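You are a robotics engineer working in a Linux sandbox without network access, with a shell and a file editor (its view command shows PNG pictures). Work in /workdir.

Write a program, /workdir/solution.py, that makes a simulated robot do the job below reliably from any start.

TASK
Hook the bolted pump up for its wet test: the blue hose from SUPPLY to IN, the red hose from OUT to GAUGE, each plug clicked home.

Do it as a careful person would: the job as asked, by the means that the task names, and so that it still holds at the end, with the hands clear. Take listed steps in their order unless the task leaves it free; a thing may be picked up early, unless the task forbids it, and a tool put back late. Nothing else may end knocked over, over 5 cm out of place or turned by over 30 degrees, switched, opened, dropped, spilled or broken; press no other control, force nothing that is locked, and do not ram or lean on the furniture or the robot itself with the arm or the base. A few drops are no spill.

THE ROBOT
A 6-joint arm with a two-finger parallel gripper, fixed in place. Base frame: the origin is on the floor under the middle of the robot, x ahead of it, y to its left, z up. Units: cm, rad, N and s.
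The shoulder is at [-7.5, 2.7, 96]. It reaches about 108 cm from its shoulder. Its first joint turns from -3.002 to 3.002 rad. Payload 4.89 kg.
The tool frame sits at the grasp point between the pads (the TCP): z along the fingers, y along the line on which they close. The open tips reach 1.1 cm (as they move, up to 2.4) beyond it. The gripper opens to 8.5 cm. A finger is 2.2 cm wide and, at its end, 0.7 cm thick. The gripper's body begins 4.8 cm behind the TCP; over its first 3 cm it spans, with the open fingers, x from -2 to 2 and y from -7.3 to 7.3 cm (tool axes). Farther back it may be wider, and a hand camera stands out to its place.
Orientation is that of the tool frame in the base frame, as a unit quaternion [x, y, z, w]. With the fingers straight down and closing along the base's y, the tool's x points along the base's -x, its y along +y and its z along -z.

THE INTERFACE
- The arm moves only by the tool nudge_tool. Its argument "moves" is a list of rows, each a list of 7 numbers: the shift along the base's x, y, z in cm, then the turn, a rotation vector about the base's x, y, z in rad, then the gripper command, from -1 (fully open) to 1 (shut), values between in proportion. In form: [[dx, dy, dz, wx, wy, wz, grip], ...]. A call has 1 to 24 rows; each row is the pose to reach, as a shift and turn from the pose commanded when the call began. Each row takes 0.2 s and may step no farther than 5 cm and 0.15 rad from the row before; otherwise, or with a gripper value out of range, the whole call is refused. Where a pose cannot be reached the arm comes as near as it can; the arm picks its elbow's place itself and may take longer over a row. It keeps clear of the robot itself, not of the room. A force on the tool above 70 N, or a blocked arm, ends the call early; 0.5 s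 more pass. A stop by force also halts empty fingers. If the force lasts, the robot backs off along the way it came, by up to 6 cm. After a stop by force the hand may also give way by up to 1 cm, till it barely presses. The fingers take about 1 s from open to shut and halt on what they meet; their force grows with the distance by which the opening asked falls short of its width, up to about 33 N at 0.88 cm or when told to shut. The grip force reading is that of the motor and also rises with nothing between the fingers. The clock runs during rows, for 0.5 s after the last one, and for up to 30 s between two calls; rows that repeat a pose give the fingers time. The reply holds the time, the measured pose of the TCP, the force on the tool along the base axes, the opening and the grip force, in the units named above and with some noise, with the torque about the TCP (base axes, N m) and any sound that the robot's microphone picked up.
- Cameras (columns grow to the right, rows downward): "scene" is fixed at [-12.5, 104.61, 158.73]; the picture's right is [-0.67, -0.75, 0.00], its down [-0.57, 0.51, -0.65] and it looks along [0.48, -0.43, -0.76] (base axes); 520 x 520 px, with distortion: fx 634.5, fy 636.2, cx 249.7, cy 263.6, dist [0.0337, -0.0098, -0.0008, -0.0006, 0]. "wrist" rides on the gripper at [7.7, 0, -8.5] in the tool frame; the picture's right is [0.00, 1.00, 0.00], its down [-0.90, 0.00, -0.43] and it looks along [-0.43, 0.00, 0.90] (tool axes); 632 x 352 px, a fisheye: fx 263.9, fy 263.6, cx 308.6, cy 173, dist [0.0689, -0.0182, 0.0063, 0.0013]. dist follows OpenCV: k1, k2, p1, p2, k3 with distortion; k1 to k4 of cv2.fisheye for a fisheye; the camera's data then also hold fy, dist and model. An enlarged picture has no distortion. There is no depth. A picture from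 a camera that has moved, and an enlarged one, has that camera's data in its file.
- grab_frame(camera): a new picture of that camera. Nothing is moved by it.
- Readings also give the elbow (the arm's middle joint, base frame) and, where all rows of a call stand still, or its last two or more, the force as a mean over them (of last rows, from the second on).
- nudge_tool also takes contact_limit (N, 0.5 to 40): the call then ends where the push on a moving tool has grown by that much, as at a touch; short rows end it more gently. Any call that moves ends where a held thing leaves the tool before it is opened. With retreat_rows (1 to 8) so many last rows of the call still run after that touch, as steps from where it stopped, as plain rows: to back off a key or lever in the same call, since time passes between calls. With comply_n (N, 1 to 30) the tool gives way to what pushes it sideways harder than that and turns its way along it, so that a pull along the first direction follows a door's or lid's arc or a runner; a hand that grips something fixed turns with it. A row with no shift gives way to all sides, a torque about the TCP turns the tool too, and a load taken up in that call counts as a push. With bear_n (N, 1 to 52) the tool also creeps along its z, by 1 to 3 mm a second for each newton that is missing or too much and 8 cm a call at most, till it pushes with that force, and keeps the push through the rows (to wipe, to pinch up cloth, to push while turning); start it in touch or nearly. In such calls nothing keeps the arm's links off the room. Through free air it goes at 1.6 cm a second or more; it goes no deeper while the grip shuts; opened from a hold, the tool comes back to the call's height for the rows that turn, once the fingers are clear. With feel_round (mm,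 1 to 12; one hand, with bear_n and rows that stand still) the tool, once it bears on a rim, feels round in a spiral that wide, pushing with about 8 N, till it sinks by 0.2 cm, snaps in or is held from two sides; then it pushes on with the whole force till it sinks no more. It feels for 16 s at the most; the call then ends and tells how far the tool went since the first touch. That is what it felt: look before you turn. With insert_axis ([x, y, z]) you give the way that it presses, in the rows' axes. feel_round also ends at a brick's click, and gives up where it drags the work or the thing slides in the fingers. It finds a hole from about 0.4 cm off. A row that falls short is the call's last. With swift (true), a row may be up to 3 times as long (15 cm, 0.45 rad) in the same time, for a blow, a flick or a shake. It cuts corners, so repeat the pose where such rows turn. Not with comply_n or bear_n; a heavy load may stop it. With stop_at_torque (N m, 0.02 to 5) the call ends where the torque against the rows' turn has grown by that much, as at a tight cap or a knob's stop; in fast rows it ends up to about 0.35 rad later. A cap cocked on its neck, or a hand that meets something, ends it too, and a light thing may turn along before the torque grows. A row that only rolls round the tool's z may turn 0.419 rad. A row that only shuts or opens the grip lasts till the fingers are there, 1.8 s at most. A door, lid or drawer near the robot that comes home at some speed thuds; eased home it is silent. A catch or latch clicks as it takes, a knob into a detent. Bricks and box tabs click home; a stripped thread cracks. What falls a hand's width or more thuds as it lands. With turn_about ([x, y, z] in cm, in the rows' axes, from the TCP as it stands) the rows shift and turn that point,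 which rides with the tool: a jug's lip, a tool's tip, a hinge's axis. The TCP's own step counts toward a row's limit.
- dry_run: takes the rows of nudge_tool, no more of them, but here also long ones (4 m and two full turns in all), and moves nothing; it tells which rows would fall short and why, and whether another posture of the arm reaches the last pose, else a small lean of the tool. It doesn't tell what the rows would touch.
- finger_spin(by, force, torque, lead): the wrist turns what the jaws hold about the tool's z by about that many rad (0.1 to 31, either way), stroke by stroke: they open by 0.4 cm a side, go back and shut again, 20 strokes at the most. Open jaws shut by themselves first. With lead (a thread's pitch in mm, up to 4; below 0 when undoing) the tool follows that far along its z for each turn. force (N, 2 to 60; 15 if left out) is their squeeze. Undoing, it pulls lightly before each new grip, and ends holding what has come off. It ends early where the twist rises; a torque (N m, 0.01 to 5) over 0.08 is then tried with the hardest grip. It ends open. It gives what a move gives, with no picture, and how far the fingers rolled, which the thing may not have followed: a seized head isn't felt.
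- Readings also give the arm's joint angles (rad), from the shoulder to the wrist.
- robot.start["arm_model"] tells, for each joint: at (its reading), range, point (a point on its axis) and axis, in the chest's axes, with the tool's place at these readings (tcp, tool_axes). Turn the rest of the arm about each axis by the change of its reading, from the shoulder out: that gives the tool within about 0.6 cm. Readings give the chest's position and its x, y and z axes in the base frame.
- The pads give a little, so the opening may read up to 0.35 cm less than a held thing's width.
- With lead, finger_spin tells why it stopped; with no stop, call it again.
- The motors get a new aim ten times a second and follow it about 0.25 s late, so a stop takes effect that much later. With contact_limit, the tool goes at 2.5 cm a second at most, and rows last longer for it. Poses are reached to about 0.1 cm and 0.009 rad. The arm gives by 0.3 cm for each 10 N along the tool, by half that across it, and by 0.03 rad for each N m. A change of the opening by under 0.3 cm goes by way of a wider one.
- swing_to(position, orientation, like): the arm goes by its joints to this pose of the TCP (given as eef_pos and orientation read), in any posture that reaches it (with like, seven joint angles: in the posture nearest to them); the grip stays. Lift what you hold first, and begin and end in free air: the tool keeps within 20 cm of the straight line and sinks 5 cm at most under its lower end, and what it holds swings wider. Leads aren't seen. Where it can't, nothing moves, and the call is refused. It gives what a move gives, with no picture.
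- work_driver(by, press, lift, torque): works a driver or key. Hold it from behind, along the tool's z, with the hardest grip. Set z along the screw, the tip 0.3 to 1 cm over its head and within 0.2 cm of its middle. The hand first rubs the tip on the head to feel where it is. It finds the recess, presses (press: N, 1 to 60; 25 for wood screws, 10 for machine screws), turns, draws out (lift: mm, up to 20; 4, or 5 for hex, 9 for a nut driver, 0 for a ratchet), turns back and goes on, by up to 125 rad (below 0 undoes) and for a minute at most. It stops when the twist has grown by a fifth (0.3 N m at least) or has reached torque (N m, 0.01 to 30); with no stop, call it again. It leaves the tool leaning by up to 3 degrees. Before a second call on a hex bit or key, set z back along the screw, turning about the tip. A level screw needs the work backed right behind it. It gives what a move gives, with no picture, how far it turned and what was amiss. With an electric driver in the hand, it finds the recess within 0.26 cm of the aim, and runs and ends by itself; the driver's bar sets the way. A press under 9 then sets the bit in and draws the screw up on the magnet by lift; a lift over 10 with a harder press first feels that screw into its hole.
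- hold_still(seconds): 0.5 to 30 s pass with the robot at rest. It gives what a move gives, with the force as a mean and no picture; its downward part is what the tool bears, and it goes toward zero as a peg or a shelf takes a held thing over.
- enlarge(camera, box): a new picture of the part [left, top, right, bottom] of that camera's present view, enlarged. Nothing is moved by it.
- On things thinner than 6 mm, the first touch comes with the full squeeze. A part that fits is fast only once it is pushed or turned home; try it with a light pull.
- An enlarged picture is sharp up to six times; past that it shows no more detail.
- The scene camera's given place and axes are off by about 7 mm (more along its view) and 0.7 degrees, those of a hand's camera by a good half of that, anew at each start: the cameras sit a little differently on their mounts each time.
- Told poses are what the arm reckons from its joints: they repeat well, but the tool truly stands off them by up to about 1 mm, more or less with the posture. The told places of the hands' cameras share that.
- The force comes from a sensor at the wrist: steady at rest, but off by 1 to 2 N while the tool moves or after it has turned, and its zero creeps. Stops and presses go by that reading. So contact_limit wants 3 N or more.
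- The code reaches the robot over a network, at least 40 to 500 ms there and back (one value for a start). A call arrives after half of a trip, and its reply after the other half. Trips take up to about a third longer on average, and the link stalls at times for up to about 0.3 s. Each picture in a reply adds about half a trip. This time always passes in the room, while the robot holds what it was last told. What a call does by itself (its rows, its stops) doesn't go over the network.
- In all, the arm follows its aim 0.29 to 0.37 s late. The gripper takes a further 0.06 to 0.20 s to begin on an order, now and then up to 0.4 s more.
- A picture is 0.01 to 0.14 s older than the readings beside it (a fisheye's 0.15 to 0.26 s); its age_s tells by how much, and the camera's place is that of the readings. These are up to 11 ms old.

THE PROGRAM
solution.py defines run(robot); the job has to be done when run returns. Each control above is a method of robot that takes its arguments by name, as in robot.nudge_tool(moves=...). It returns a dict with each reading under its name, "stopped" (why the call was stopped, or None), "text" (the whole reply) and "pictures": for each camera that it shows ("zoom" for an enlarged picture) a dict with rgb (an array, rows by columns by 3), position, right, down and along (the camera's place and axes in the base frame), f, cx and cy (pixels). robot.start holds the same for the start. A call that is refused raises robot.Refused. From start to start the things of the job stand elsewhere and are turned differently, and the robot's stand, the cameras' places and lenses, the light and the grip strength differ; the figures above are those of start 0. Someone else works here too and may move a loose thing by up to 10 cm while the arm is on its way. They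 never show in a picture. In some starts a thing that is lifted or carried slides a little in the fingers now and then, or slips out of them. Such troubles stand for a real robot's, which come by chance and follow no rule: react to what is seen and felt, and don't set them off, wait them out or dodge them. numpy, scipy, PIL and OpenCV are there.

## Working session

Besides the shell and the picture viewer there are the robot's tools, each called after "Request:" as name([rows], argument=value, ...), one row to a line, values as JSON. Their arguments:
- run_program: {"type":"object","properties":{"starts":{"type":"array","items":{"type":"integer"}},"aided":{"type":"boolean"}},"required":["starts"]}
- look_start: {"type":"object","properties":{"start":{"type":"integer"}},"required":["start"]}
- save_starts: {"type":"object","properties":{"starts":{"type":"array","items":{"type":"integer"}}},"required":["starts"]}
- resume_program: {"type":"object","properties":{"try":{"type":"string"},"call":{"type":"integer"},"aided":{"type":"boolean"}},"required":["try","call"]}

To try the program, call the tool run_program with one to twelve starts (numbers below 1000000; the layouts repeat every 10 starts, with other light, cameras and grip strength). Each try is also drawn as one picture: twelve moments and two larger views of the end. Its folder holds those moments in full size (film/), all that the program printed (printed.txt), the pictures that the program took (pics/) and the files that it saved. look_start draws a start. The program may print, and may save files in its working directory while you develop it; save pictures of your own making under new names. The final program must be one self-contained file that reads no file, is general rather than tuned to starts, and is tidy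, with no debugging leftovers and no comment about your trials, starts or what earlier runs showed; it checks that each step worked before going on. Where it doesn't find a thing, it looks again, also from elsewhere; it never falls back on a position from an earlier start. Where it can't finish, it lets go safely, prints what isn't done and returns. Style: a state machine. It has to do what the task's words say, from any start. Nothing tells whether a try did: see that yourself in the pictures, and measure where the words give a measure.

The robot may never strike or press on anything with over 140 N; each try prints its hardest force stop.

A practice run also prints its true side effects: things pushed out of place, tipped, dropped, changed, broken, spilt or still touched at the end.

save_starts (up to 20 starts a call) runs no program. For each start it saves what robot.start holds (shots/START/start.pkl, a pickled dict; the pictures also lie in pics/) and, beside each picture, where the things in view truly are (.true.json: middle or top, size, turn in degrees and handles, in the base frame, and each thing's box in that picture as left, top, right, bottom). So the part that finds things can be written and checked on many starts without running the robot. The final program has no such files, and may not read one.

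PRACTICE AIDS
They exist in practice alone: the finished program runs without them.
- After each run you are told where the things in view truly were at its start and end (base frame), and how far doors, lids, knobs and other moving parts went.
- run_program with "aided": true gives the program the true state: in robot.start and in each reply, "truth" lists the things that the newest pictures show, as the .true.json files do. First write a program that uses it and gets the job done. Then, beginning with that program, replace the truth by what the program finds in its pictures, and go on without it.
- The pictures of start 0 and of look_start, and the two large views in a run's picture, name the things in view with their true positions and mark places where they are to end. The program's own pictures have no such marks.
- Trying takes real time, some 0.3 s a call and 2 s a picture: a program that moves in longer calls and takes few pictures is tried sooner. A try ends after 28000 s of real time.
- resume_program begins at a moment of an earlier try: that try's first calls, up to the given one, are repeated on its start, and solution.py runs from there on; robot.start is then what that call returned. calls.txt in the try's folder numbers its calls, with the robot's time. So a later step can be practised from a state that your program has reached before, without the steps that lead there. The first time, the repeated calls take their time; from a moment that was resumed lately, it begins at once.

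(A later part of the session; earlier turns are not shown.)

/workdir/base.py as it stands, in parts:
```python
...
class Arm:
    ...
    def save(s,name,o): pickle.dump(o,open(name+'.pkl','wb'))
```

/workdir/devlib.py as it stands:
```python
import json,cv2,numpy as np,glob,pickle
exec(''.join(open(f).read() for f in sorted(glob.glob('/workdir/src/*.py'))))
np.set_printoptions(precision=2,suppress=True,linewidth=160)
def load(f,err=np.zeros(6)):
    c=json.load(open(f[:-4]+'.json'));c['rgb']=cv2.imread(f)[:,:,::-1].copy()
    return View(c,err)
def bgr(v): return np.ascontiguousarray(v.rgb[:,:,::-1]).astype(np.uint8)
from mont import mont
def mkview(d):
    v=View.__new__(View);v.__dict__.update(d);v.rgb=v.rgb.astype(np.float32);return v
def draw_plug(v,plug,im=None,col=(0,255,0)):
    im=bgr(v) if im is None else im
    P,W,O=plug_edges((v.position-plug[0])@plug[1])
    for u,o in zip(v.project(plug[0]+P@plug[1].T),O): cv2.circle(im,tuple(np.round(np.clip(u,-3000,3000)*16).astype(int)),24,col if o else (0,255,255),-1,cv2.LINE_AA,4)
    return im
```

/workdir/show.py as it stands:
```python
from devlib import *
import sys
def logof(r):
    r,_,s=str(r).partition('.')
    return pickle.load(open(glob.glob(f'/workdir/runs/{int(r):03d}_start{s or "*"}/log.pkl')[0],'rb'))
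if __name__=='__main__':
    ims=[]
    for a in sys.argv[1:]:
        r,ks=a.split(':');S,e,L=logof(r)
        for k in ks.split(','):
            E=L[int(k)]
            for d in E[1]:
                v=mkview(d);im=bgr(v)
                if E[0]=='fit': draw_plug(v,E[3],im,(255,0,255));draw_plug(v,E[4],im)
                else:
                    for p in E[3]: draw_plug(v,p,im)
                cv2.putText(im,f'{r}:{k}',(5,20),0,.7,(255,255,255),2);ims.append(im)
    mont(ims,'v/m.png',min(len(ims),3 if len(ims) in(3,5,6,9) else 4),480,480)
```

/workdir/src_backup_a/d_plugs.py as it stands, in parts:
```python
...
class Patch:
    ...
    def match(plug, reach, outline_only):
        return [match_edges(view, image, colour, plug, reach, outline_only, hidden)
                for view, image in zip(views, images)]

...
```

```bash
cd /workdir && cat lg.sh && cat dev.py && ./lg.sh 67 1031 1 90
```

```text
#!/bin/bash
grep -v "follow None None" runs/0$1_start$2/dev.txt | grep -v -E "find#[0-9]+ [0-9] *(\[[^]]*\]\[[^]]*\])?$|ends None|hose#" | sed -n '/release/,$p' | cut -c1-170 | sed -n "${3:-1},${4:-60}p"


# ---- development logging
import pickle, time
np.set_printoptions(precision=2,suppress=True,linewidth=200)
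LOG=[]
def _keep(tag,views,*x):
    LOG.append((tag,[dict(v.__dict__,rgb=v.rgb.astype(np.uint8)) for v in views])+x)
_fit=fit_plug
_held=fit_held_plug
def fit_held_plug(view,colour,tool,expected,width,doubt):
    p,s=_held(view,colour,tool,expected,width,doubt);_keep('fit',[view],colour,expected,p,tool,width);h=relative(p,tool)
    print('    held#%d'%(len(LOG)-1),h[0],'lean %.1f'%np.degrees(angle(h[1][:,2],UP)),'share %.2f'%s,'w',width);return p,s
def fit_plug(views,colour,guess,**o):
    p,s=_fit(views,colour,guess,**o);_keep('fit',views,colour,guess,p,JOB.hand.pose)
    print('    fit#%d'%(len(LOG)-1),p[0],p[1][:,2],'d',p[0]-guess[0],'shares',np.array(s));return p,s
_find=find_plugs
def find_plugs(views,colour,bench):
    P=_find(views,colour,bench);_keep('find',views,colour,P)
    print('    find#%d'%(len(LOG)-1),len(views),*[f'{p[0]}{p[1][:,2]}' for p in P]);return P
_hp=hose_points
def hose_points(views,colour,bench,around):
    P=_hp(views,colour,bench,around)
    if STATE[0]=='fetch': _keep('find',views,colour,[])
    print('    hose#%d'%(len(LOG)-1),len(views),len(P));return P
_pf=plan_fetching
_tp=thick_part
def thick_part(P):
    e=_tp(P);print('    ends',e);return e
def plan_fetching(hand,colour,points,*a):
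    t=time.process_time();p=_pf(hand,colour,points,*a)
    print('    fetch plan',p and (p[1][0],p[1][1][:,2]),p and [w[0].round().tolist() for w in p[2]],'cpu %.1f'%(time.process_time()-t));return p
_follow=Hand.follow
def follow(self,poses,rest=1,**o):
    st=_follow(self,poses,rest,**o)
    if st or self.reading.get('heard') or STATE[0] in('enter','push','tug','swivel'):
        print('    follow',st and st.replace('stopped in ','')[:42],self.reading.get('heard'),'F',self.force,'w',self.width,'h %.2f'%JOB.height(self.pose) if JOB.held is not None and JOB.step else '')
    if st=='the arm fell short':
        print('    TEXT',self.reading['text'][:400].replace('\n',' | '),'\n    goal',poses[-1][0],self.model.joints(poses[-1]),'now',self.joints,'rows',len(poses))
    return st
Hand.follow=follow
_travel=Hand.travel
def travel(self,*a,**k):
    if self.opening==0: print('    travel by joints with the plug')
    return _travel(self,*a,**k)
Hand.travel=travel
STATE=['']
def _wrap(name):
    f=getattr(Job,name)
    def g(self):
        STATE[0]=name;t=time.process_time()
        print('[%5.1f]'%self.hand.reading['time_s'],name,self.step)
        r=f(self);h=self.hand
        if name=='calibrate': print('    mount',h.mount_error[:3],np.degrees(h.mount_error[3:]),*[h.bench.sockets[n] for n in SOCKET_NAMES])
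        if name=='inspect' and self.plan:
            p=self.plan;print('    plan cost %.2f lean %.0f'%(p.cost,np.degrees(angle(p.plug[1][:,2],p.grip[1][:,2]))),'tool',p.grip[1][:,2],'az',p.azimuth and round(np.degrees(p.azimuth)),p.side,p.lay_at and p.lay_at[0],'cpu %.1f'%(time.process_time()-t))
        if name in('grip',) and self.held is not None: print('    held',self.held[0],self.held[1][:,2],'w',h.width)
        return r
    setattr(Job,name,g)
for _s in State:
    if hasattr(Job,_s.name.lower()): _wrap(_s.name.lower())
def run(robot):
    global JOB
    JOB=Job(robot)
    import io,contextlib
    buf=io.StringIO()
    try:
        with contextlib.redirect_stdout(buf): JOB.run()
    finally:
        open('dev.txt','w').write(buf.getvalue());print('\n'.join(l[:130] for l in buf.getvalue().split('\n') if l and (l[0] not in ' [' or '] relay' in l or '] fetch' in l or '] swivel' in l or 'thud' in l or ' pop' in l) and not l.endswith('clicked home')))
        pickle.dump((JOB.hand.bench and JOB.hand.bench.sockets,JOB.hand.mount_error,LOG),open('log.pkl','wb'))
[127.1] release ('blue', 'SUPPLY')
[131.0] find ('blue', 'IN')
    find#5 2 [41.01 37.18 86.12][-0.03 -0.02 -1.  ] [44.41 44.2  76.83][ 0.14 -0.32 -0.93]
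[137.8] inspect ('blue', 'IN')
    fit#6 [44.36 44.28 76.67] [ 0.12 -0.34 -0.93] d [-0.05  0.08 -0.16] shares [1.   0.74]
    plan cost 2.52 lean 55 tool [-0.76 -0.38 -0.53] az 50 1.0 None cpu 11.9
[152.8] grip ('blue', 'IN')
    fit#7 [44.42 44.26 76.6 ] [ 0.11 -0.34 -0.93] d [ 0.06 -0.02 -0.07] shares [1.   0.77 1.  ]
    held [ 0.17 -0.    2.  ] [0.82 0.   0.58] w 1.56
[176.6] carry ('blue', 'IN')
    travel by joints with the plug
    travel by joints with the plug
[189.2] align ('blue', 'IN')
    held#8 [ 0.33 -0.02  2.3 ] lean 54.1 share 1.00 w 1.56
    held#9 [ 0.3  -0.03  2.29] lean 54.6 share 1.00 w 1.56
[194.7] enter ('blue', 'IN')
[201.5] push ('blue', 'IN')
    follow None snap F [-0.09  0.39 12.96] w 1.56 h 0.01
[204.1] tug ('blue', 'IN')
[214.6] release ('blue', 'IN')
[218.5] find ('red', 'OUT')
    follow row 4: the force on the tool passed its li None F [ 22.3   2.6 -16.4] w 3.96 
FIND: a move was stopped: stopped in row 4: the force on the tool passed its limit at 100 N (the readings are from after the stop); the commanded pose is now the measured
[221.3] recover ('red', 'OUT')
    follow None pop F [ 2.6 -0.8 -1.5] w 4.25 
[227.2] verify ('red', 'OUT')
[227.2] find ('red', 'OUT')
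    follow None thud F [2.29 1.74 2.12] w 4.25 
    find#10 2 [22.72 62.68 74.7 ][ 0.39 -0.92  0.  ] [30.01 65.85 74.76][ 0.4  -0.92 -0.03]
[234.7] inspect ('red', 'OUT')
    fit#11 [30.09 65.82 74.75] [ 0.4  -0.92  0.  ] d [ 0.08 -0.03 -0.01] shares [0.85 0.93]
    plan cost 0.40 lean 55 tool [ 0.24 -0.53 -0.82] az 40 1.0 None cpu 5.2
[246.5] grip ('red', 'OUT')
    fit#12 [30.09 65.82 74.76] [ 0.4  -0.92  0.  ] d [-0.   -0.01  0.01] shares [1. 1. 1.]
    held [-0.06  0.    2.36] [ 0.82 -0.    0.57] w 1.8
[259.4] carry ('red', 'OUT')
    follow row 9: the held thing left the tool; the c None F [ 0.1 -0.6  0. ] w 0.0 h 2.01
CARRY: a move was stopped: stopped in row 9: the held thing left the tool; the commanded pose is now the measured one
[263.2] recover ('red', 'OUT')
[267.1] verify ('red', 'OUT')
[267.1] find ('red', 'OUT')
    find#13 2 [30.01 65.07 74.76][ 0.29 -0.96 -0.01] [22.86 62.64 74.68][ 0.32 -0.95 -0.01]
[274.1] inspect ('red', 'OUT')
    fit#14 [30.07 65.05 74.73] [ 0.29 -0.96  0.01] d [ 0.06 -0.02 -0.02] shares [0.89 0.98]
    plan cost 0.41 lean 55 tool [ 0.18 -0.55 -0.82] az 40 1.0 None cpu 5.4
[285.5] grip ('red', 'OUT')
    fit#15 [30.07 65.04 74.74] [ 0.29 -0.96  0.01] d [-0.01 -0.01  0.01] shares [1.   0.98 1.  ]
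    held [-0.04  0.    2.35] [ 0.82 -0.    0.57] w 1.8
[299.0] carry ('red', 'OUT')
[309.6] align ('red', 'OUT')
    held#16 [-0.04 -0.03  2.34] lean 58.5 share 1.00 w 1.8
    held#17 [-0.   -0.03  2.32] lean 58.8 share 1.00 w 1.8
[315.4] enter ('red', 'OUT')
[321.6] push ('red', 'OUT')
    follow None snap F [-0.64 -1.94 12.28] w 1.8 h 0.06
[324.3] tug ('red', 'OUT')
[335.1] release ('red', 'OUT')
[338.8] find ('red', 'GAUGE')
    find#18 2 [40.92 67.81 86.08][-0.07 -0.03 -1.  ] [36.28 74.46 76.85][ 0.14 -0.21 -0.97]
[345.0] inspect ('red', 'GAUGE')
    fit#19 [36.29 74.53 76.71] [ 0.14 -0.19 -0.97] d [ 0.01  0.07 -0.14] shares [0.98 0.98]
    plan cost 0.04 lean 50 tool [ 0.64  0.41 -0.65] az 10 -1.0 None cpu 3.9
[360.2] grip ('red', 'GAUGE')
    fit#20 [36.29 74.53 76.7 ] [ 0.14 -0.19 -0.97] d [ 0.   -0.   -0.01] shares [0.98 0.98 0.98]
    held [0.14 0.   1.93] [ 0.76 -0.    0.65] w 1.76
[373.5] carry ('red', 'GAUGE')
[379.8] align ('red', 'GAUGE')
    held#21 [ 0.16 -0.02  2.03] lean 50.4 share 0.93 w 1.76
    held#22 [ 0.14 -0.07  2.03] lean 51.0 share 0.97 w 1.76
[384.5] enter ('red', 'GAUGE')
[390.6] push ('red', 'GAUGE')
    follow None snap F [-1.56 -2.95 12.71] w 1.76 h 0.16
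[393.2] tug ('red', 'GAUGE')
[403.9] release ('red', 'GAUGE')
[408.2] verify None
    fit#23 [41.23 84.73 86.13] [-0.02  0.   -1.  ] d [0.16 0.01 0.14] shares [0.97]
    fit#24 [41.14 67.87 86.08] [ 0.01 -0.   -1.  ] d [ 0.06 -0.02  0.08] shares [0.97]
    fit#25 [41.03 54.1  86.04] [ 0. -0. -1.] d [-0.    0.   -0.05] shares [0.]
    fit#26 [41.02 54.05 86.07] [ 0.    0.01 -1.  ] d [-0.01 -0.05 -0.01] shares [0.]
    fit#27 [41.03 54.11 86.12] [-0.03  0.03 -1.  ] d [0.   0.01 0.04] shares [0.]
VERIFY: the blue plug doesn't show home in IN
[423.2] recover ('blue', 'IN')
[427.2] verify ('blue', 'IN')
    fit#28 [41.22 37.29 86.29] [-0.04 -0.   -1.  ] d [0.17 0.   0.22] shares [1.]
[429.5] find ('blue', 'IN')
[479.2] swivel ('blue', 'IN')
[479.2] fetch ('blue', 'IN')
    fetch plan (array([34.47, 40.88, 78.74]), array([ 0.58,  0.33, -0.75])) [[34.0, 41.0, 89.0], [32.0, 44.0, 89.0], [32.0, 44.0, 80.0], [32.0, 44.0, 78.0]] cpu 0.6
    follow row 4: the held thing left the tool; the c None F [-0.2  0.  -0.4] w 0.0 
FETCH: a move was stopped: stopped in row 4: the held thing left the tool; the commanded pose is now the measured one
```

```bash
cd /workdir && ./lg.sh 67 1001 1 70; ls runs/067_start1031 runs/067_start1031/film; ls runs/067_start1031/pics | wc -l
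```

```text
[120.8] release ('blue', 'SUPPLY')
[124.3] find ('blue', 'IN')
    find#5 2 [40.95 37.3  86.07][-0.02 -0.02 -1.  ] [44.35 44.45 76.7 ][ 0.1  -0.34 -0.94]
[130.6] inspect ('blue', 'IN')
    fit#6 [44.43 44.37 76.58] [ 0.03 -0.36 -0.93] d [ 0.08 -0.08 -0.12] shares [0.98 0.72]
    plan cost 3.14 lean 45 tool [-0.72 -0.41 -0.56] az -5 1.0 None cpu 10.4
[143.8] grip ('blue', 'IN')
    fit#7 [44.42 44.37 76.59] [ 0.05 -0.36 -0.93] d [-0.02  0.    0.01] shares [0.95 0.68 0.72]
    held [-0.01  0.    2.32] [0.71 0.01 0.71] w 1.8
[166.4] carry ('blue', 'IN')
    travel by joints with the plug
    travel by joints with the plug
[180.1] align ('blue', 'IN')
    held#8 [-0.12  0.05  2.26] lean 44.7 share 0.88 w 1.59
    held#9 [-0.14 -0.05  2.26] lean 45.4 share 0.91 w 1.59
[184.9] enter ('blue', 'IN')
    follow row 17: the force on the tool changed by a pop F [0.7 1.  1. ] w 1.59 h 1.24
    follow row 2: it sank and bears again, or is held None F [0.12 0.32 6.91] w 1.56 h 0.32
[199.6] push ('blue', 'IN')
    follow None snap F [ 1.62 -0.66 14.63] w 1.56 h -0.14
[203.6] tug ('blue', 'IN')
[212.6] release ('blue', 'IN')
[216.2] find ('red', 'OUT')
    find#11 3 [22.49 62.64 74.88][ 0.39 -0.92  0.06] [30.01 65.63 74.88][ 0.45 -0.88 -0.15]
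[227.3] inspect ('red', 'OUT')
    fit#12 [30.12 65.74 74.73] [ 0.44 -0.88 -0.18] d [ 0.11  0.11 -0.15] shares [0.73 0.95]
    plan cost 0.40 lean 55 tool [ 0.2  -0.37 -0.91] az 40 1.0 None cpu 6.2
[240.1] grip ('red', 'OUT')
    fit#13 [30.11 65.8  74.62] [ 0.41 -0.91 -0.  ] d [-0.02  0.07 -0.11] shares [0.72 0.93 0.8 ]
GRIP: the fingers hold no plug: they are 2.13 cm apart
[253.1] recover ('red', 'OUT')
[257.8] verify ('red', 'OUT')
[257.8] find ('red', 'OUT')
    find#14 2 [22.47 62.64 74.88][ 0.39 -0.92 -0.  ] [30.01 65.73 74.88][ 0.46 -0.83 -0.31]
[263.8] inspect ('red', 'OUT')
    fit#15 [30.25 65.79 74.74] [ 0.36 -0.93 -0.02] d [ 0.24  0.07 -0.14] shares [0.71 0.98]
    plan cost 0.40 lean 55 tool [ 0.21 -0.52 -0.83] az 40 1.0 None cpu 5.1
[274.2] grip ('red', 'OUT')
    fit#16 [30.25 65.86 74.66] [ 0.36 -0.93 -0.02] d [-0.    0.07 -0.08] shares [0.71 0.93 1.  ]
    held [-0.13  0.    2.38] [ 0.82 -0.    0.57] w 1.8
[287.1] carry ('red', 'OUT')
[297.8] align ('red', 'OUT')
    held#17 [-0.02 -0.15  2.29] lean 56.8 share 1.00 w 1.8
    held#18 [ 0.01 -0.14  2.26] lean 56.8 share 1.00 w 1.8
[303.3] enter ('red', 'OUT')
[309.9] push ('red', 'OUT')
    follow None snap F [-1.26 -2.47 13.26] w 1.8 h -0.11
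[314.0] tug ('red', 'OUT')
[325.9] release ('red', 'OUT')
[329.8] find ('red', 'GAUGE')
    find#19 2 [40.93 67.88 85.99][-0.06 -0.03 -1.  ] [37.36 74.22 76.7 ][ 0.16 -0.28 -0.95]
[335.7] inspect ('red', 'GAUGE')
    fit#20 [37.47 74.23 76.65] [ 0.17 -0.26 -0.95] d [ 0.11  0.01 -0.05] shares [0.98 0.98]
    plan cost 0.35 lean 45 tool [ 0.72  0.18 -0.67] az 0 -1.0 None cpu 3.1
[351.2] grip ('red', 'GAUGE')
    fit#21 [37.47 74.21 76.68] [ 0.16 -0.26 -0.95] d [ 0.   -0.02  0.03] shares [0.98 0.98 0.98]
    held [0.03 0.   1.98] [0.71 0.   0.71] w 1.8
[363.4] carry ('red', 'GAUGE')
[369.3] align ('red', 'GAUGE')
    held#22 [ 0.05 -0.1   1.97] lean 46.0 share 1.00 w 1.8
    held#23 [ 0.09 -0.11  1.97] lean 46.9 share 1.00 w 1.8
[373.8] enter ('red', 'GAUGE')
[379.8] push ('red', 'GAUGE')
    follow None snap F [ 1.38 -1.63 12.34] w 1.8 h -0.09
[383.9] tug ('red', 'GAUGE')
[394.2] release ('red', 'GAUGE')
[397.9] verify None
    fit#24 [40.95 84.77 86.01] [-0.02  0.   -1.  ] d [ 0.08  0.11 -0.21] shares [0.97]
    fit#25 [40.96 67.98 86.04] [-0.03 -0.02 -1.  ] d [ 0.09  0.12 -0.17] shares [0.97]
    fit#26 [40.99 54.12 86.1 ] [-0.06  0.03 -1.  ] d [ 0.13  0.02 -0.17] shares [0.94]
runs/067_start1031:
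calls.txt
dev.txt
film
film.png
log.pkl
pics
printed.txt
solution.py

runs/067_start1031/film:
00_0s.png
01_41s.png
02_92s.png
03_124s.png
04_187s.png
05_274s.png
06_391s.png
07_537s.png
08_757s.png
09_893s.png
10_1049s.png
11_1214s.png
334
```

```bash
cd /workdir && grep -n "" runs/067_start1031/calls.txt | sed -n '1,3p'; awk '{print}' runs/067_start1031/calls.txt | grep -E " (21[0-9]|22[0-9])\.[0-9]" | cut -c1-300; cat t38.py; cat mkres.py; cat runs/067_start1031/printed.txt | head -30
```

```text
1:1 3.2 s nudge_tool
2:2 3.5 s enlarge
3:3 6.8 s nudge_tool
87 211.9 s nudge_tool
88 214.6 s nudge_tool
89 216.6 s nudge_tool
90 218.5 s nudge_tool
91 221.3 s nudge_tool
92 225.4 s nudge_tool
93 227.2 s nudge_tool
from show import *
import time
def setup(r,s,k):
    S,e,L=logof(f'{r}.{s}')
    st=pickle.load(open(f'shots/{s if s<100 else 1}/start.pkl','rb'))
    class Rb: start=st
    h=Hand(Rb);h.bench=Bench(S);h.mount_error=e;h.opening=GRIP_OPENING
    v=mkview(L[k][1][-1]);A=v.told_axes@h.eye_axes.T;p=v.told_position-A@h.eye
    q=h.model.joints((p,A),0.1)
    h.reading=dict(h.reading,eef_pos=p,orientation=Rotation.from_matrix(A).as_quat(),gripper_width=4.2);h.reading['joint angles']=np.insert(q,2,0);h.aim=h.pose
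    return h,S,L
if __name__=='__main__':
    h,S,L=setup(65,1001,12);anchor=seat_of(S['SUPPLY']);pl=L[12][3][1]
    h.hoses['blue']=hose_balls(anchor,pl)[2:]
    st=plan_swivelling(h,anchor,wrap(azimuth_of(h.bench.handy)-azimuth_of(pl[0]-anchor[0])))
    g=h.model.joints(backed_off(st[0],5));print(h.joints,h.pose[0],h.pose[1][:,2],g,h.clearance(h.joints,4.2),h.clearance(g,4.2),h.way_to(backed_off(st[0],5)) is not None)
    print(np.array([h.clearance(q,4.2) for q in h.leg(h.joints,g)]))
    t=time.time();[h.clearance(g,4.2) for _ in range(200)];print((time.time()-t)/200)
    t=time.time();[h.leg(h.joints,g) for _ in range(200)];print((time.time()-t)/200)
    q=np.array([0.709,0.906,2.641,4.559,1.559,-0.738]);F,W,H=h.model.balls(q,4.2);print(F[-3:],W,H[:6],h.model.base,h.clearance(q,4.2))
# python mkres.py RUN.START SEATED,SEATED [extra files]: solution.py that resumes at FIND
from show import *
import os
run=sys.argv[1];S,e,L=logof(run);s=int(run.split('.')[1]);st=pickle.load(open(f'shots/{s if s<20 else s%10}/start.pkl','rb'))
seated=[x for x in sys.argv[2].split(',') if x and x!='-']
txt=''.join(open(f).read() for f in sorted(glob.glob('src/*.py'))+['dev.py']+sys.argv[3:])
txt=txt.replace('state = State.SURVEY','state = State.FIND')
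txt+=f'''
_init=Job.__init__
def init(self,robot):
    st=dict(robot.hold_still(seconds=0.5));st['pictures']=robot.grab_frame(camera='wrist')['pictures'];st['pictures'].update(robot.grab_frame(camera='scene')['pictures'])
    st['arm_model']=robot.start.get('arm_model') or {json.loads(json.dumps(st['arm_model'],default=lambda a:np.asarray(a).tolist()))!r}
    robot.start=st;_init(self,robot);h=self.hand
    h.bench=Bench({{k:np.array(v) for k,v in { {k:v.tolist() for k,v in S.items()}!r}.items()}});h.mount_error=np.array({e.tolist()!r});h.opening=GRIP_OPENING
    self.calibrated=True;self.seated=set({seated!r});B=h.bench.sockets
    for c,a,b in(('blue','SUPPLY','IN'),('red','OUT','GAUGE')):
        if a in self.seated:
            self.loose_ends[c]=standing_plug(h.bench,B[a],2.2);h.hoses[c]=hose_balls(seat_of(B[a]),seat_of(B[b]) if b in self.seated else self.loose_ends[c])
Job.__init__=init
'''
open('solution.py','w').write(txt)
FIND: a move was stopped: stopped in row 4: the force on the tool passed its limit at 100 N (the readings are from after the stop)
    follow None pop F [ 2.6 -0.8 -1.5] w 4.25 
    follow None thud F [2.29 1.74 2.12] w 4.25 
CARRY: a move was stopped: stopped in row 9: the held thing left the tool; the commanded pose is now the measured one
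VERIFY: the blue plug doesn't show home in IN
[479.2] swivel ('blue', 'IN')
[479.2] fetch ('blue', 'IN')
FETCH: a move was stopped: stopped in row 4: the held thing left the tool; the commanded pose is now the measured one
[575.7] swivel ('blue', 'IN')
[575.7] fetch ('blue', 'IN')
[691.9] swivel ('blue', 'IN')
[691.9] fetch ('blue', 'IN')
[761.3] swivel ('blue', 'IN')
[761.3] fetch ('blue', 'IN')
[860.9] swivel ('blue', 'IN')
[860.9] fetch ('blue', 'IN')
VERIFY: the blue plug doesn't show home in SUPPLY
GRIP: the fingers hold no plug: they are 2.05 cm apart
[1064.6] swivel ('blue', 'IN')
[1064.6] fetch ('blue', 'IN')
```

```bash
cd /workdir && cat > solution.py <<'E'
import numpy as np
from PIL import Image
def run(robot):
    r=robot.hold_still(seconds=0.5)
    print(r['eef_pos'],r['orientation'],r['joint angles'],r['gripper_width'],r['force'])
    p=robot.grab_frame(camera='scene')['pictures']['scene']
    t=np.array([41,46,90.]);d=t-np.array(p['position']);z=d@p['along']
    u=p['cx']+p['f']*(d@p['right'])/z;v=p['cy']+p['f']*(d@p['down'])/z
    robot.enlarge(camera='scene',box=[int(u-100),int(v-100),int(u+100),int(v+100)])
    robot.grab_frame(camera='wrist')
E
```

```text
(no output)
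```

Request:
resume_program(try="067_start1031", call=90, aided=true)

```text
start 1031: the program ran to its end; ended at 221 s after 4 calls; force stops 0; side effects: wt blue hose is still touched; picture: runs/068_start1031/film.png
truly, at the start (base frame, cm): blue test hose middle [34.0, 33.1, 74.5]; blue hose plug middle [27.3, 40.8, 74.8], turned 48.0 degrees; blue hose plug middle [33.8, 45.5, 74.8], turned 50.0 degrees; red test hose middle [22.1, 74.0, 74.5]; red hose plug middle [22.8, 62.5, 74.8], turned 34.0 degrees; red hose plug middle [30.1, 65.7, 74.8], turned 34.0 degrees; piston middle [37.0, 2.4, 74.8], turned -90.0 degrees; valve plate middle [48.7, -5.0, 74.7], turned -90.0 degrees; piston middle [37.0, -2.3, 74.8], turned -90.0 degrees; wobble plate middle [28.0, -4.0, 74.6], turned -90.0 degrees
truly, at the end (base frame, cm): blue test hose middle [34.6, 45.3, 92.9]; blue hose plug middle [40.9, 37.4, 86.0], turned 62.0 degrees; blue hose plug middle [40.8, 54.0, 86.0], turned -98.0 degrees; red test hose middle [22.1, 74.0, 74.5]; red hose plug middle [22.8, 62.5, 74.8], turned 34.0 degrees; red hose plug middle [30.1, 65.7, 74.8], turned 34.0 degrees; hook-up chart middle [74.7, 57.4, 87.3], turned -92.0 degrees
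[37.59, 49.86, 90.35] [-0.378, 0.809, 0.192, 0.408] [0.724, 0.468, 0.0, 2.354, 3.752, 1.447, -0.087] 4.2 [9.1, 3.7, -5.5]
```

Request:
resume_program(try="067_start1031", call=91, aided=true)

```text
start 1031: the program ran to its end; ended at 224 s after 4 calls; force stops 1, the hardest at 100 N; side effects: wt blue hose is still touched; picture: runs/069_start1031/film.png
truly, at the start (base frame, cm): blue test hose middle [34.0, 33.1, 74.5]; blue hose plug middle [27.3, 40.8, 74.8], turned 48.0 degrees; blue hose plug middle [33.8, 45.5, 74.8], turned 50.0 degrees; red test hose middle [22.1, 74.0, 74.5]; red hose plug middle [22.8, 62.5, 74.8], turned 34.0 degrees; red hose plug middle [30.1, 65.7, 74.8], turned 34.0 degrees; piston middle [37.0, 2.4, 74.8], turned -90.0 degrees; valve plate middle [48.7, -5.0, 74.7], turned -90.0 degrees; piston middle [37.0, -2.3, 74.8], turned -90.0 degrees; wobble plate middle [28.0, -4.0, 74.6], turned -90.0 degrees
truly, at the end (base frame, cm): blue test hose middle [34.1, 46.2, 93.7]; blue hose plug middle [40.7, 37.5, 86.1], turned 61.0 degrees; blue hose plug middle [40.6, 54.0, 86.2], turned -97.0 degrees; red test hose middle [22.1, 74.0, 74.5]; red hose plug middle [22.8, 62.5, 74.8], turned 34.0 degrees; red hose plug middle [30.1, 65.7, 74.8], turned 34.0 degrees; hook-up chart middle [74.7, 57.4, 87.3], turned -92.0 degrees
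[36.25, 50.23, 91.89] [-0.382, 0.815, 0.186, 0.393] [0.757, 0.391, 0.0, 2.353, 3.641, 1.477, -0.073] 3.96 [19.3, 3.5, -14.7]
```

```bash
cd /workdir && ls runs/068_start1031/pics runs/069_start1031/pics | grep png | tail -12; python -c "
from PIL import Image
import glob
fs=[f for r in ('068','069') for f in sorted(glob.glob(f'runs/{r}_start1031/pics/*.png'))[-2:]]
ims=[Image.open(f).convert('RGB') for f in fs];ims=[i.resize((int(i.width*450/i.height),450)) for i in ims]
W=ims[0].width+ims[1].width
m=Image.new('RGB',(W,900))
for k,i in enumerate(ims): m.paste(i,(0 if k%2==0 else ims[0].width,450*(k//2)))
m.save('v/m.png');print(fs)"
```

```text
117_scene.png
118_zoom.png
119_wrist.png
119_scene.png
120_zoom.png
121_wrist.png
['runs/068_start1031/pics/118_zoom.png', 'runs/068_start1031/pics/119_wrist.png', 'runs/069_start1031/pics/120_zoom.png', 'runs/069_start1031/pics/121_wrist.png']
```

View /workdir/v/m.png

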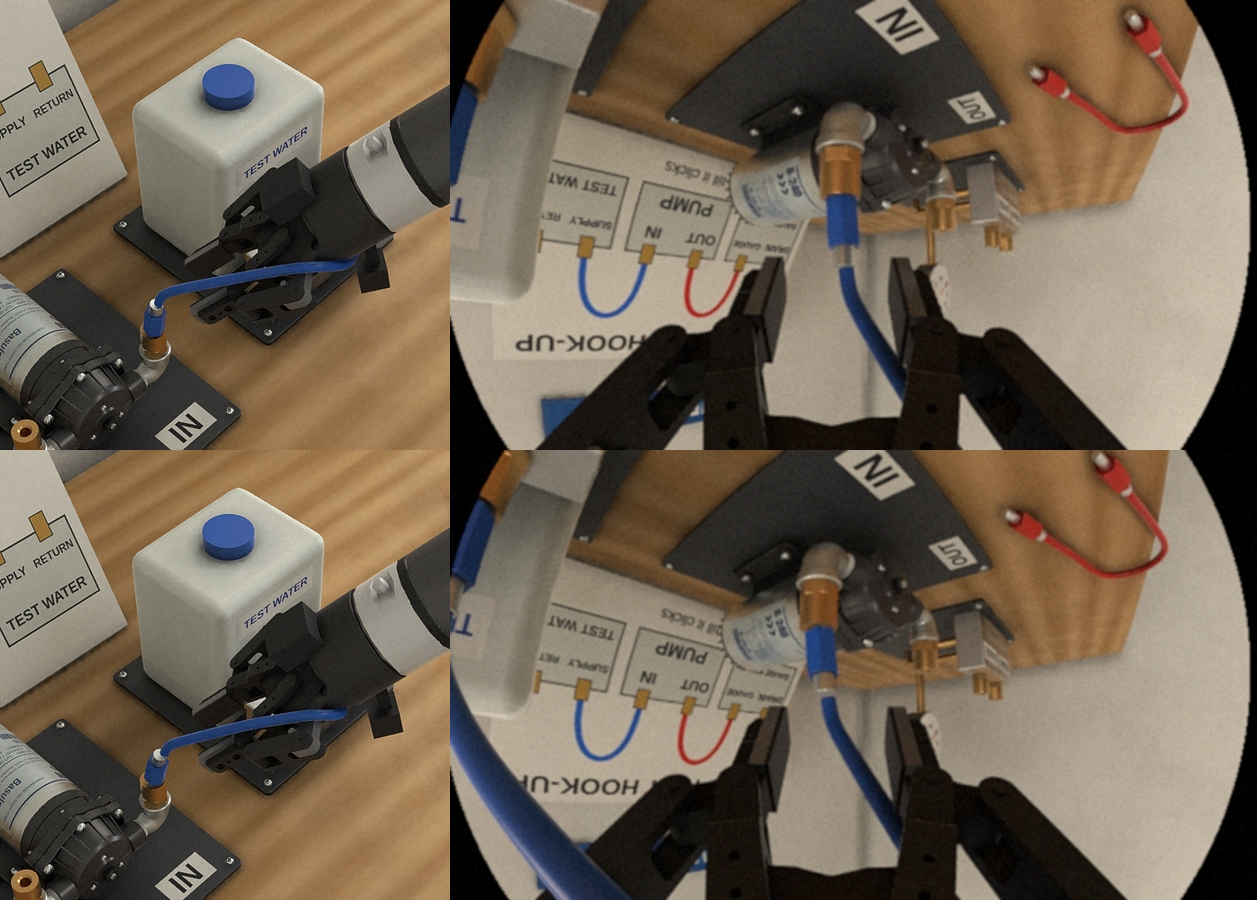

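```bash
cd /workdir && cat > t40.py <<'E'
import re,glob,numpy as np,sys
def vec(s): return np.array([float(x) for x in s.split()])
rows=[]
for f in sorted(glob.glob('runs/0[56]*/dev.txt')):
    r=f.split('/')[1]
    if int(r[:3])<56: continue
    L=open(f).read().split('\n');step=None
    for i,l in enumerate(L):
        m=re.match(r"\[ *[\d.]+\] (\w+) \('(\w+)', '(\w+)'\)",l)
        if m: step=m.group(3)
        m=re.search(r'plan cost ([\d.]+) lean (\d+) tool \[(.*?)\] az (-?\d+) ',l)
        if m and step in('IN','GAUGE'):
            t=vec(m.group(3));fa=np.degrees(np.arctan2(t[1],t[0]));az=int(m.group(4))
            nxt=[]
            for k in L[i+1:]:
                if re.search(r'\] (find|inspect)',k): break
                if k and k[0] not in ' [' or 'joints' in k or ' pop' in k or '] release' in k or '] swivel' in k or '] fetch' in k: nxt.append(k.strip()[:48])
            tw=(az-fa+180)%360-180
            if abs(tw)>45 or float(m.group(1))>1.3: print(r,step,'cost',m.group(1),'lean',m.group(2),'facing %.0f dip %.0f'%(fa,-np.degrees(np.arcsin(t[2]))),'az',az,'turn %.0f'%tw,nxt)
E
python t40.py; cat t39.py
```

```text
061_start31 IN cost 3.33 lean 45 facing -150 dip 31 az -5 turn 145 ["[162.2] swivel ('blue', 'IN')"]
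061_start31 IN cost 3.16 lean 40 facing 67 dip 48 az -30 turn -97 ["[580.8] release ('blue', 'IN')"]
061_start51 IN cost 2.63 lean 45 facing -20 dip 36 az -10 turn 10 ["[185.2] release ('blue', 'IN')"]
061_start83 IN cost 0.32 lean 45 facing 36 dip 39 az -10 turn -46 ["[193.6] release ('blue', 'IN')"]
065_start1001 IN cost 2.81 lean 50 facing -80 dip 44 az -40 turn 40 ["[554.2] swivel ('blue', 'IN')", "[554.2] fetch ('blue', 'IN')"]
065_start1001 IN cost 5.19 lean 35 facing 58 dip 35 az -40 turn -98 ["[746.5] swivel ('blue', 'IN')", "[746.5] fetch ('blue', 'IN')"]
065_start1011 IN cost 2.26 lean 50 facing -18 dip 33 az 20 turn 38 ['GRIP: the fingers hold no plug: they are 2.00 cm']
065_start1011 IN cost 2.60 lean 45 facing -21 dip 33 az -10 turn 11 ['GRIP: the fingers hold no plug: they are 2.08 cm']
065_start1011 IN cost 2.02 lean 45 facing -20 dip 33 az -10 turn 10 ["[285.8] release ('blue', 'IN')"]
065_start1021 IN cost 0.69 lean 45 facing 37 dip 37 az -10 turn -47 ["[380.9] release ('blue', 'IN')"]
065_start1031 IN cost 1.71 lean 40 facing 41 dip 32 az -30 turn -71 ['GRIP: a move was stopped: the arm fell short']
065_start1031 IN cost 1.97 lean 40 facing 47 dip 34 az -30 turn -77 ["[481.2] release ('blue', 'IN')"]
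065_start1031 GAUGE cost 2.38 lean 45 facing 3 dip 31 az 0 turn -3 ["[724.3] release ('red', 'GAUGE')", 'blue plug in SUPPLY: clicked home', 'blue plug in IN: clicked home', 'red plug in OUT: clicked home', 'red plug in GAUGE: clicked home']
065_start1041 IN cost 1.71 lean 40 facing 53 dip 37 az -30 turn -83 ["[585.5] release ('blue', 'IN')"]
065_start41 IN cost 3.48 lean 45 facing -142 dip 32 az 0 turn 142 ["[175.8] swivel ('blue', 'IN')"]
065_start41 IN cost 2.19 lean 50 facing -84 dip 44 az -40 turn 44 ["[606.2] swivel ('blue', 'IN')", "[606.2] fetch ('blue', 'IN')"]
065_start41 IN cost 2.28 lean 50 facing -94 dip 56 az -40 turn 54 ['CARRY: the fingers hold no plug: they are 0.63 c']
065_start41 IN cost 1.54 lean 55 facing -89 dip 51 az -30 turn 59 ["[931.2] release ('blue', 'IN')"]
065_start61 IN cost 1.03 lean 45 facing 55 dip 33 az -10 turn -65 ['CARRY: the fingers hold no plug: they are 0.61 c']
065_start61 IN cost 0.36 lean 45 facing 30 dip 38 az -15 turn -45 ["[738.8] release ('blue', 'IN')"]
065_start71 IN cost 1.80 lean 50 facing -22 dip 30 az 20 turn 42 ["[201.9] release ('blue', 'IN')"]
065_start81 IN cost 2.74 lean 45 facing -9 dip 50 az -10 turn -1 ["[193.8] release ('blue', 'IN')"]
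065_start91 IN cost 2.25 lean 50 facing -23 dip 30 az 20 turn 43 ['CARRY: the fingers hold no plug: they are 0.65 c']
065_start91 IN cost 0.84 lean 75 facing -17 dip 57 az 60 turn 77 ["[230.5] release ('blue', 'IN')"]
067_start1001 IN cost 3.14 lean 45 facing -150 dip 34 az -5 turn 145 ['travel by joints with the plug', 'travel by joints with the plug', 'follow row 17: the force on the tool changed by ', "[212.6] release ('blue', 'IN')"]
067_start1011 IN cost 2.41 lean 55 facing -22 dip 31 az 35 turn 57 ['GRIP: the fingers hold no plug: they are 2.04 cm']
067_start1011 IN cost 2.02 lean 50 facing -20 dip 30 az 20 turn 40 ['GRIP: the fingers hold no plug: they are 2.04 cm']
067_start1011 IN cost 2.05 lean 50 facing -19 dip 30 az 20 turn 39 ['GRIP: the fingers hold no plug: they are 2.00 cm']
067_start1011 IN cost 3.00 lean 45 facing -22 dip 33 az -10 turn 12 ['GRIP: the fingers hold no plug: they are 2.08 cm']
067_start1021 IN cost 2.32 lean 55 facing -20 dip 31 az 35 turn 55 ["[190.5] release ('blue', 'IN')"]
067_start1031 IN cost 2.52 lean 55 facing -153 dip 32 az 50 turn -157 ['travel by joints with the plug', 'travel by joints with the plug', "[214.6] release ('blue', 'IN')"]
067_start1041 IN cost 2.22 lean 45 facing -11 dip 51 az -10 turn 1 ['the plug gave way to a light pull; trying again', "[253.8] release ('blue', 'IN')"]
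067_start31 IN cost 2.58 lean 50 facing -18 dip 33 az 20 turn 38 ["[212.1] release ('blue', 'IN')"]
067_start41 IN cost 2.71 lean 45 facing -18 dip 36 az -10 turn 8 ["[200.0] release ('blue', 'IN')"]
067_start61 IN cost 1.11 lean 45 facing 45 dip 35 az -10 turn -55 ["[342.9] release ('blue', 'IN')"]
067_start71 IN cost 0.80 lean 45 facing 42 dip 32 az -10 turn -52 ['GRIP: the fingers met something on their way in']
067_start71 IN cost 0.78 lean 45 facing 42 dip 32 az -10 turn -52 ['GRIP: the fingers met something on their way in']
067_start71 IN cost 1.55 lean 40 facing 39 dip 35 az -30 turn -69 ["[513.3] release ('blue', 'IN')"]
067_start91 IN cost 2.73 lean 45 facing -19 dip 36 az -10 turn 9 ["[229.8] release ('blue', 'IN')"]
from t38 import *
import devlib,sys
from multiprocessing import Pool
h,S,L=setup(65,1001,12);anchor=seat_of(S['SUPPLY'])
def one(a):
    phi,r,tilt,d=a;f=np.radians(phi)
    ax=heading(f+np.radians(d),np.pi/2-np.radians(tilt))
    pl=(np.append(anchor[0][:2]+r*heading(f)[:2],74+2.75*np.cos(np.radians(tilt))),frame(ax,heading(f)))
    h.hoses={'blue':hose_balls(anchor,pl)[:-2]}
    o=f'{phi} r{r} tilt{tilt} d{d}:'
    for leans in(range(30,76,5),range(20,30,5)):
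        p=good_enough(plan_plugging(h,'blue',pl,anchor,S['IN'],True,sk,leans) for sk in HANGING_SKEWS)
        o+=' | none' if p is None else ' | cost %.1f lean %.0f from %.0f dip %.0f az %.0f way %s'%(p.cost,np.degrees(angle(p.plug[1][:,2],p.grip[1][:,2])),np.degrees(azimuth_of(p.grip[1][:,2])),np.degrees(np.arcsin(-p.grip[1][2,2])),np.degrees(p.azimuth),h.way_to(backed_off(p.grip,5)) is not None)
    return o
A=[(62,7.9,20,205),(46,5.9,25,196)]+[(p,r,t,d) for r,t,d in((7.5,21,203),(6.5,27,205),(6.5,29,230)) for p in range(80,200,15)]
print('\n'.join(Pool(2).map(one,A)))
```

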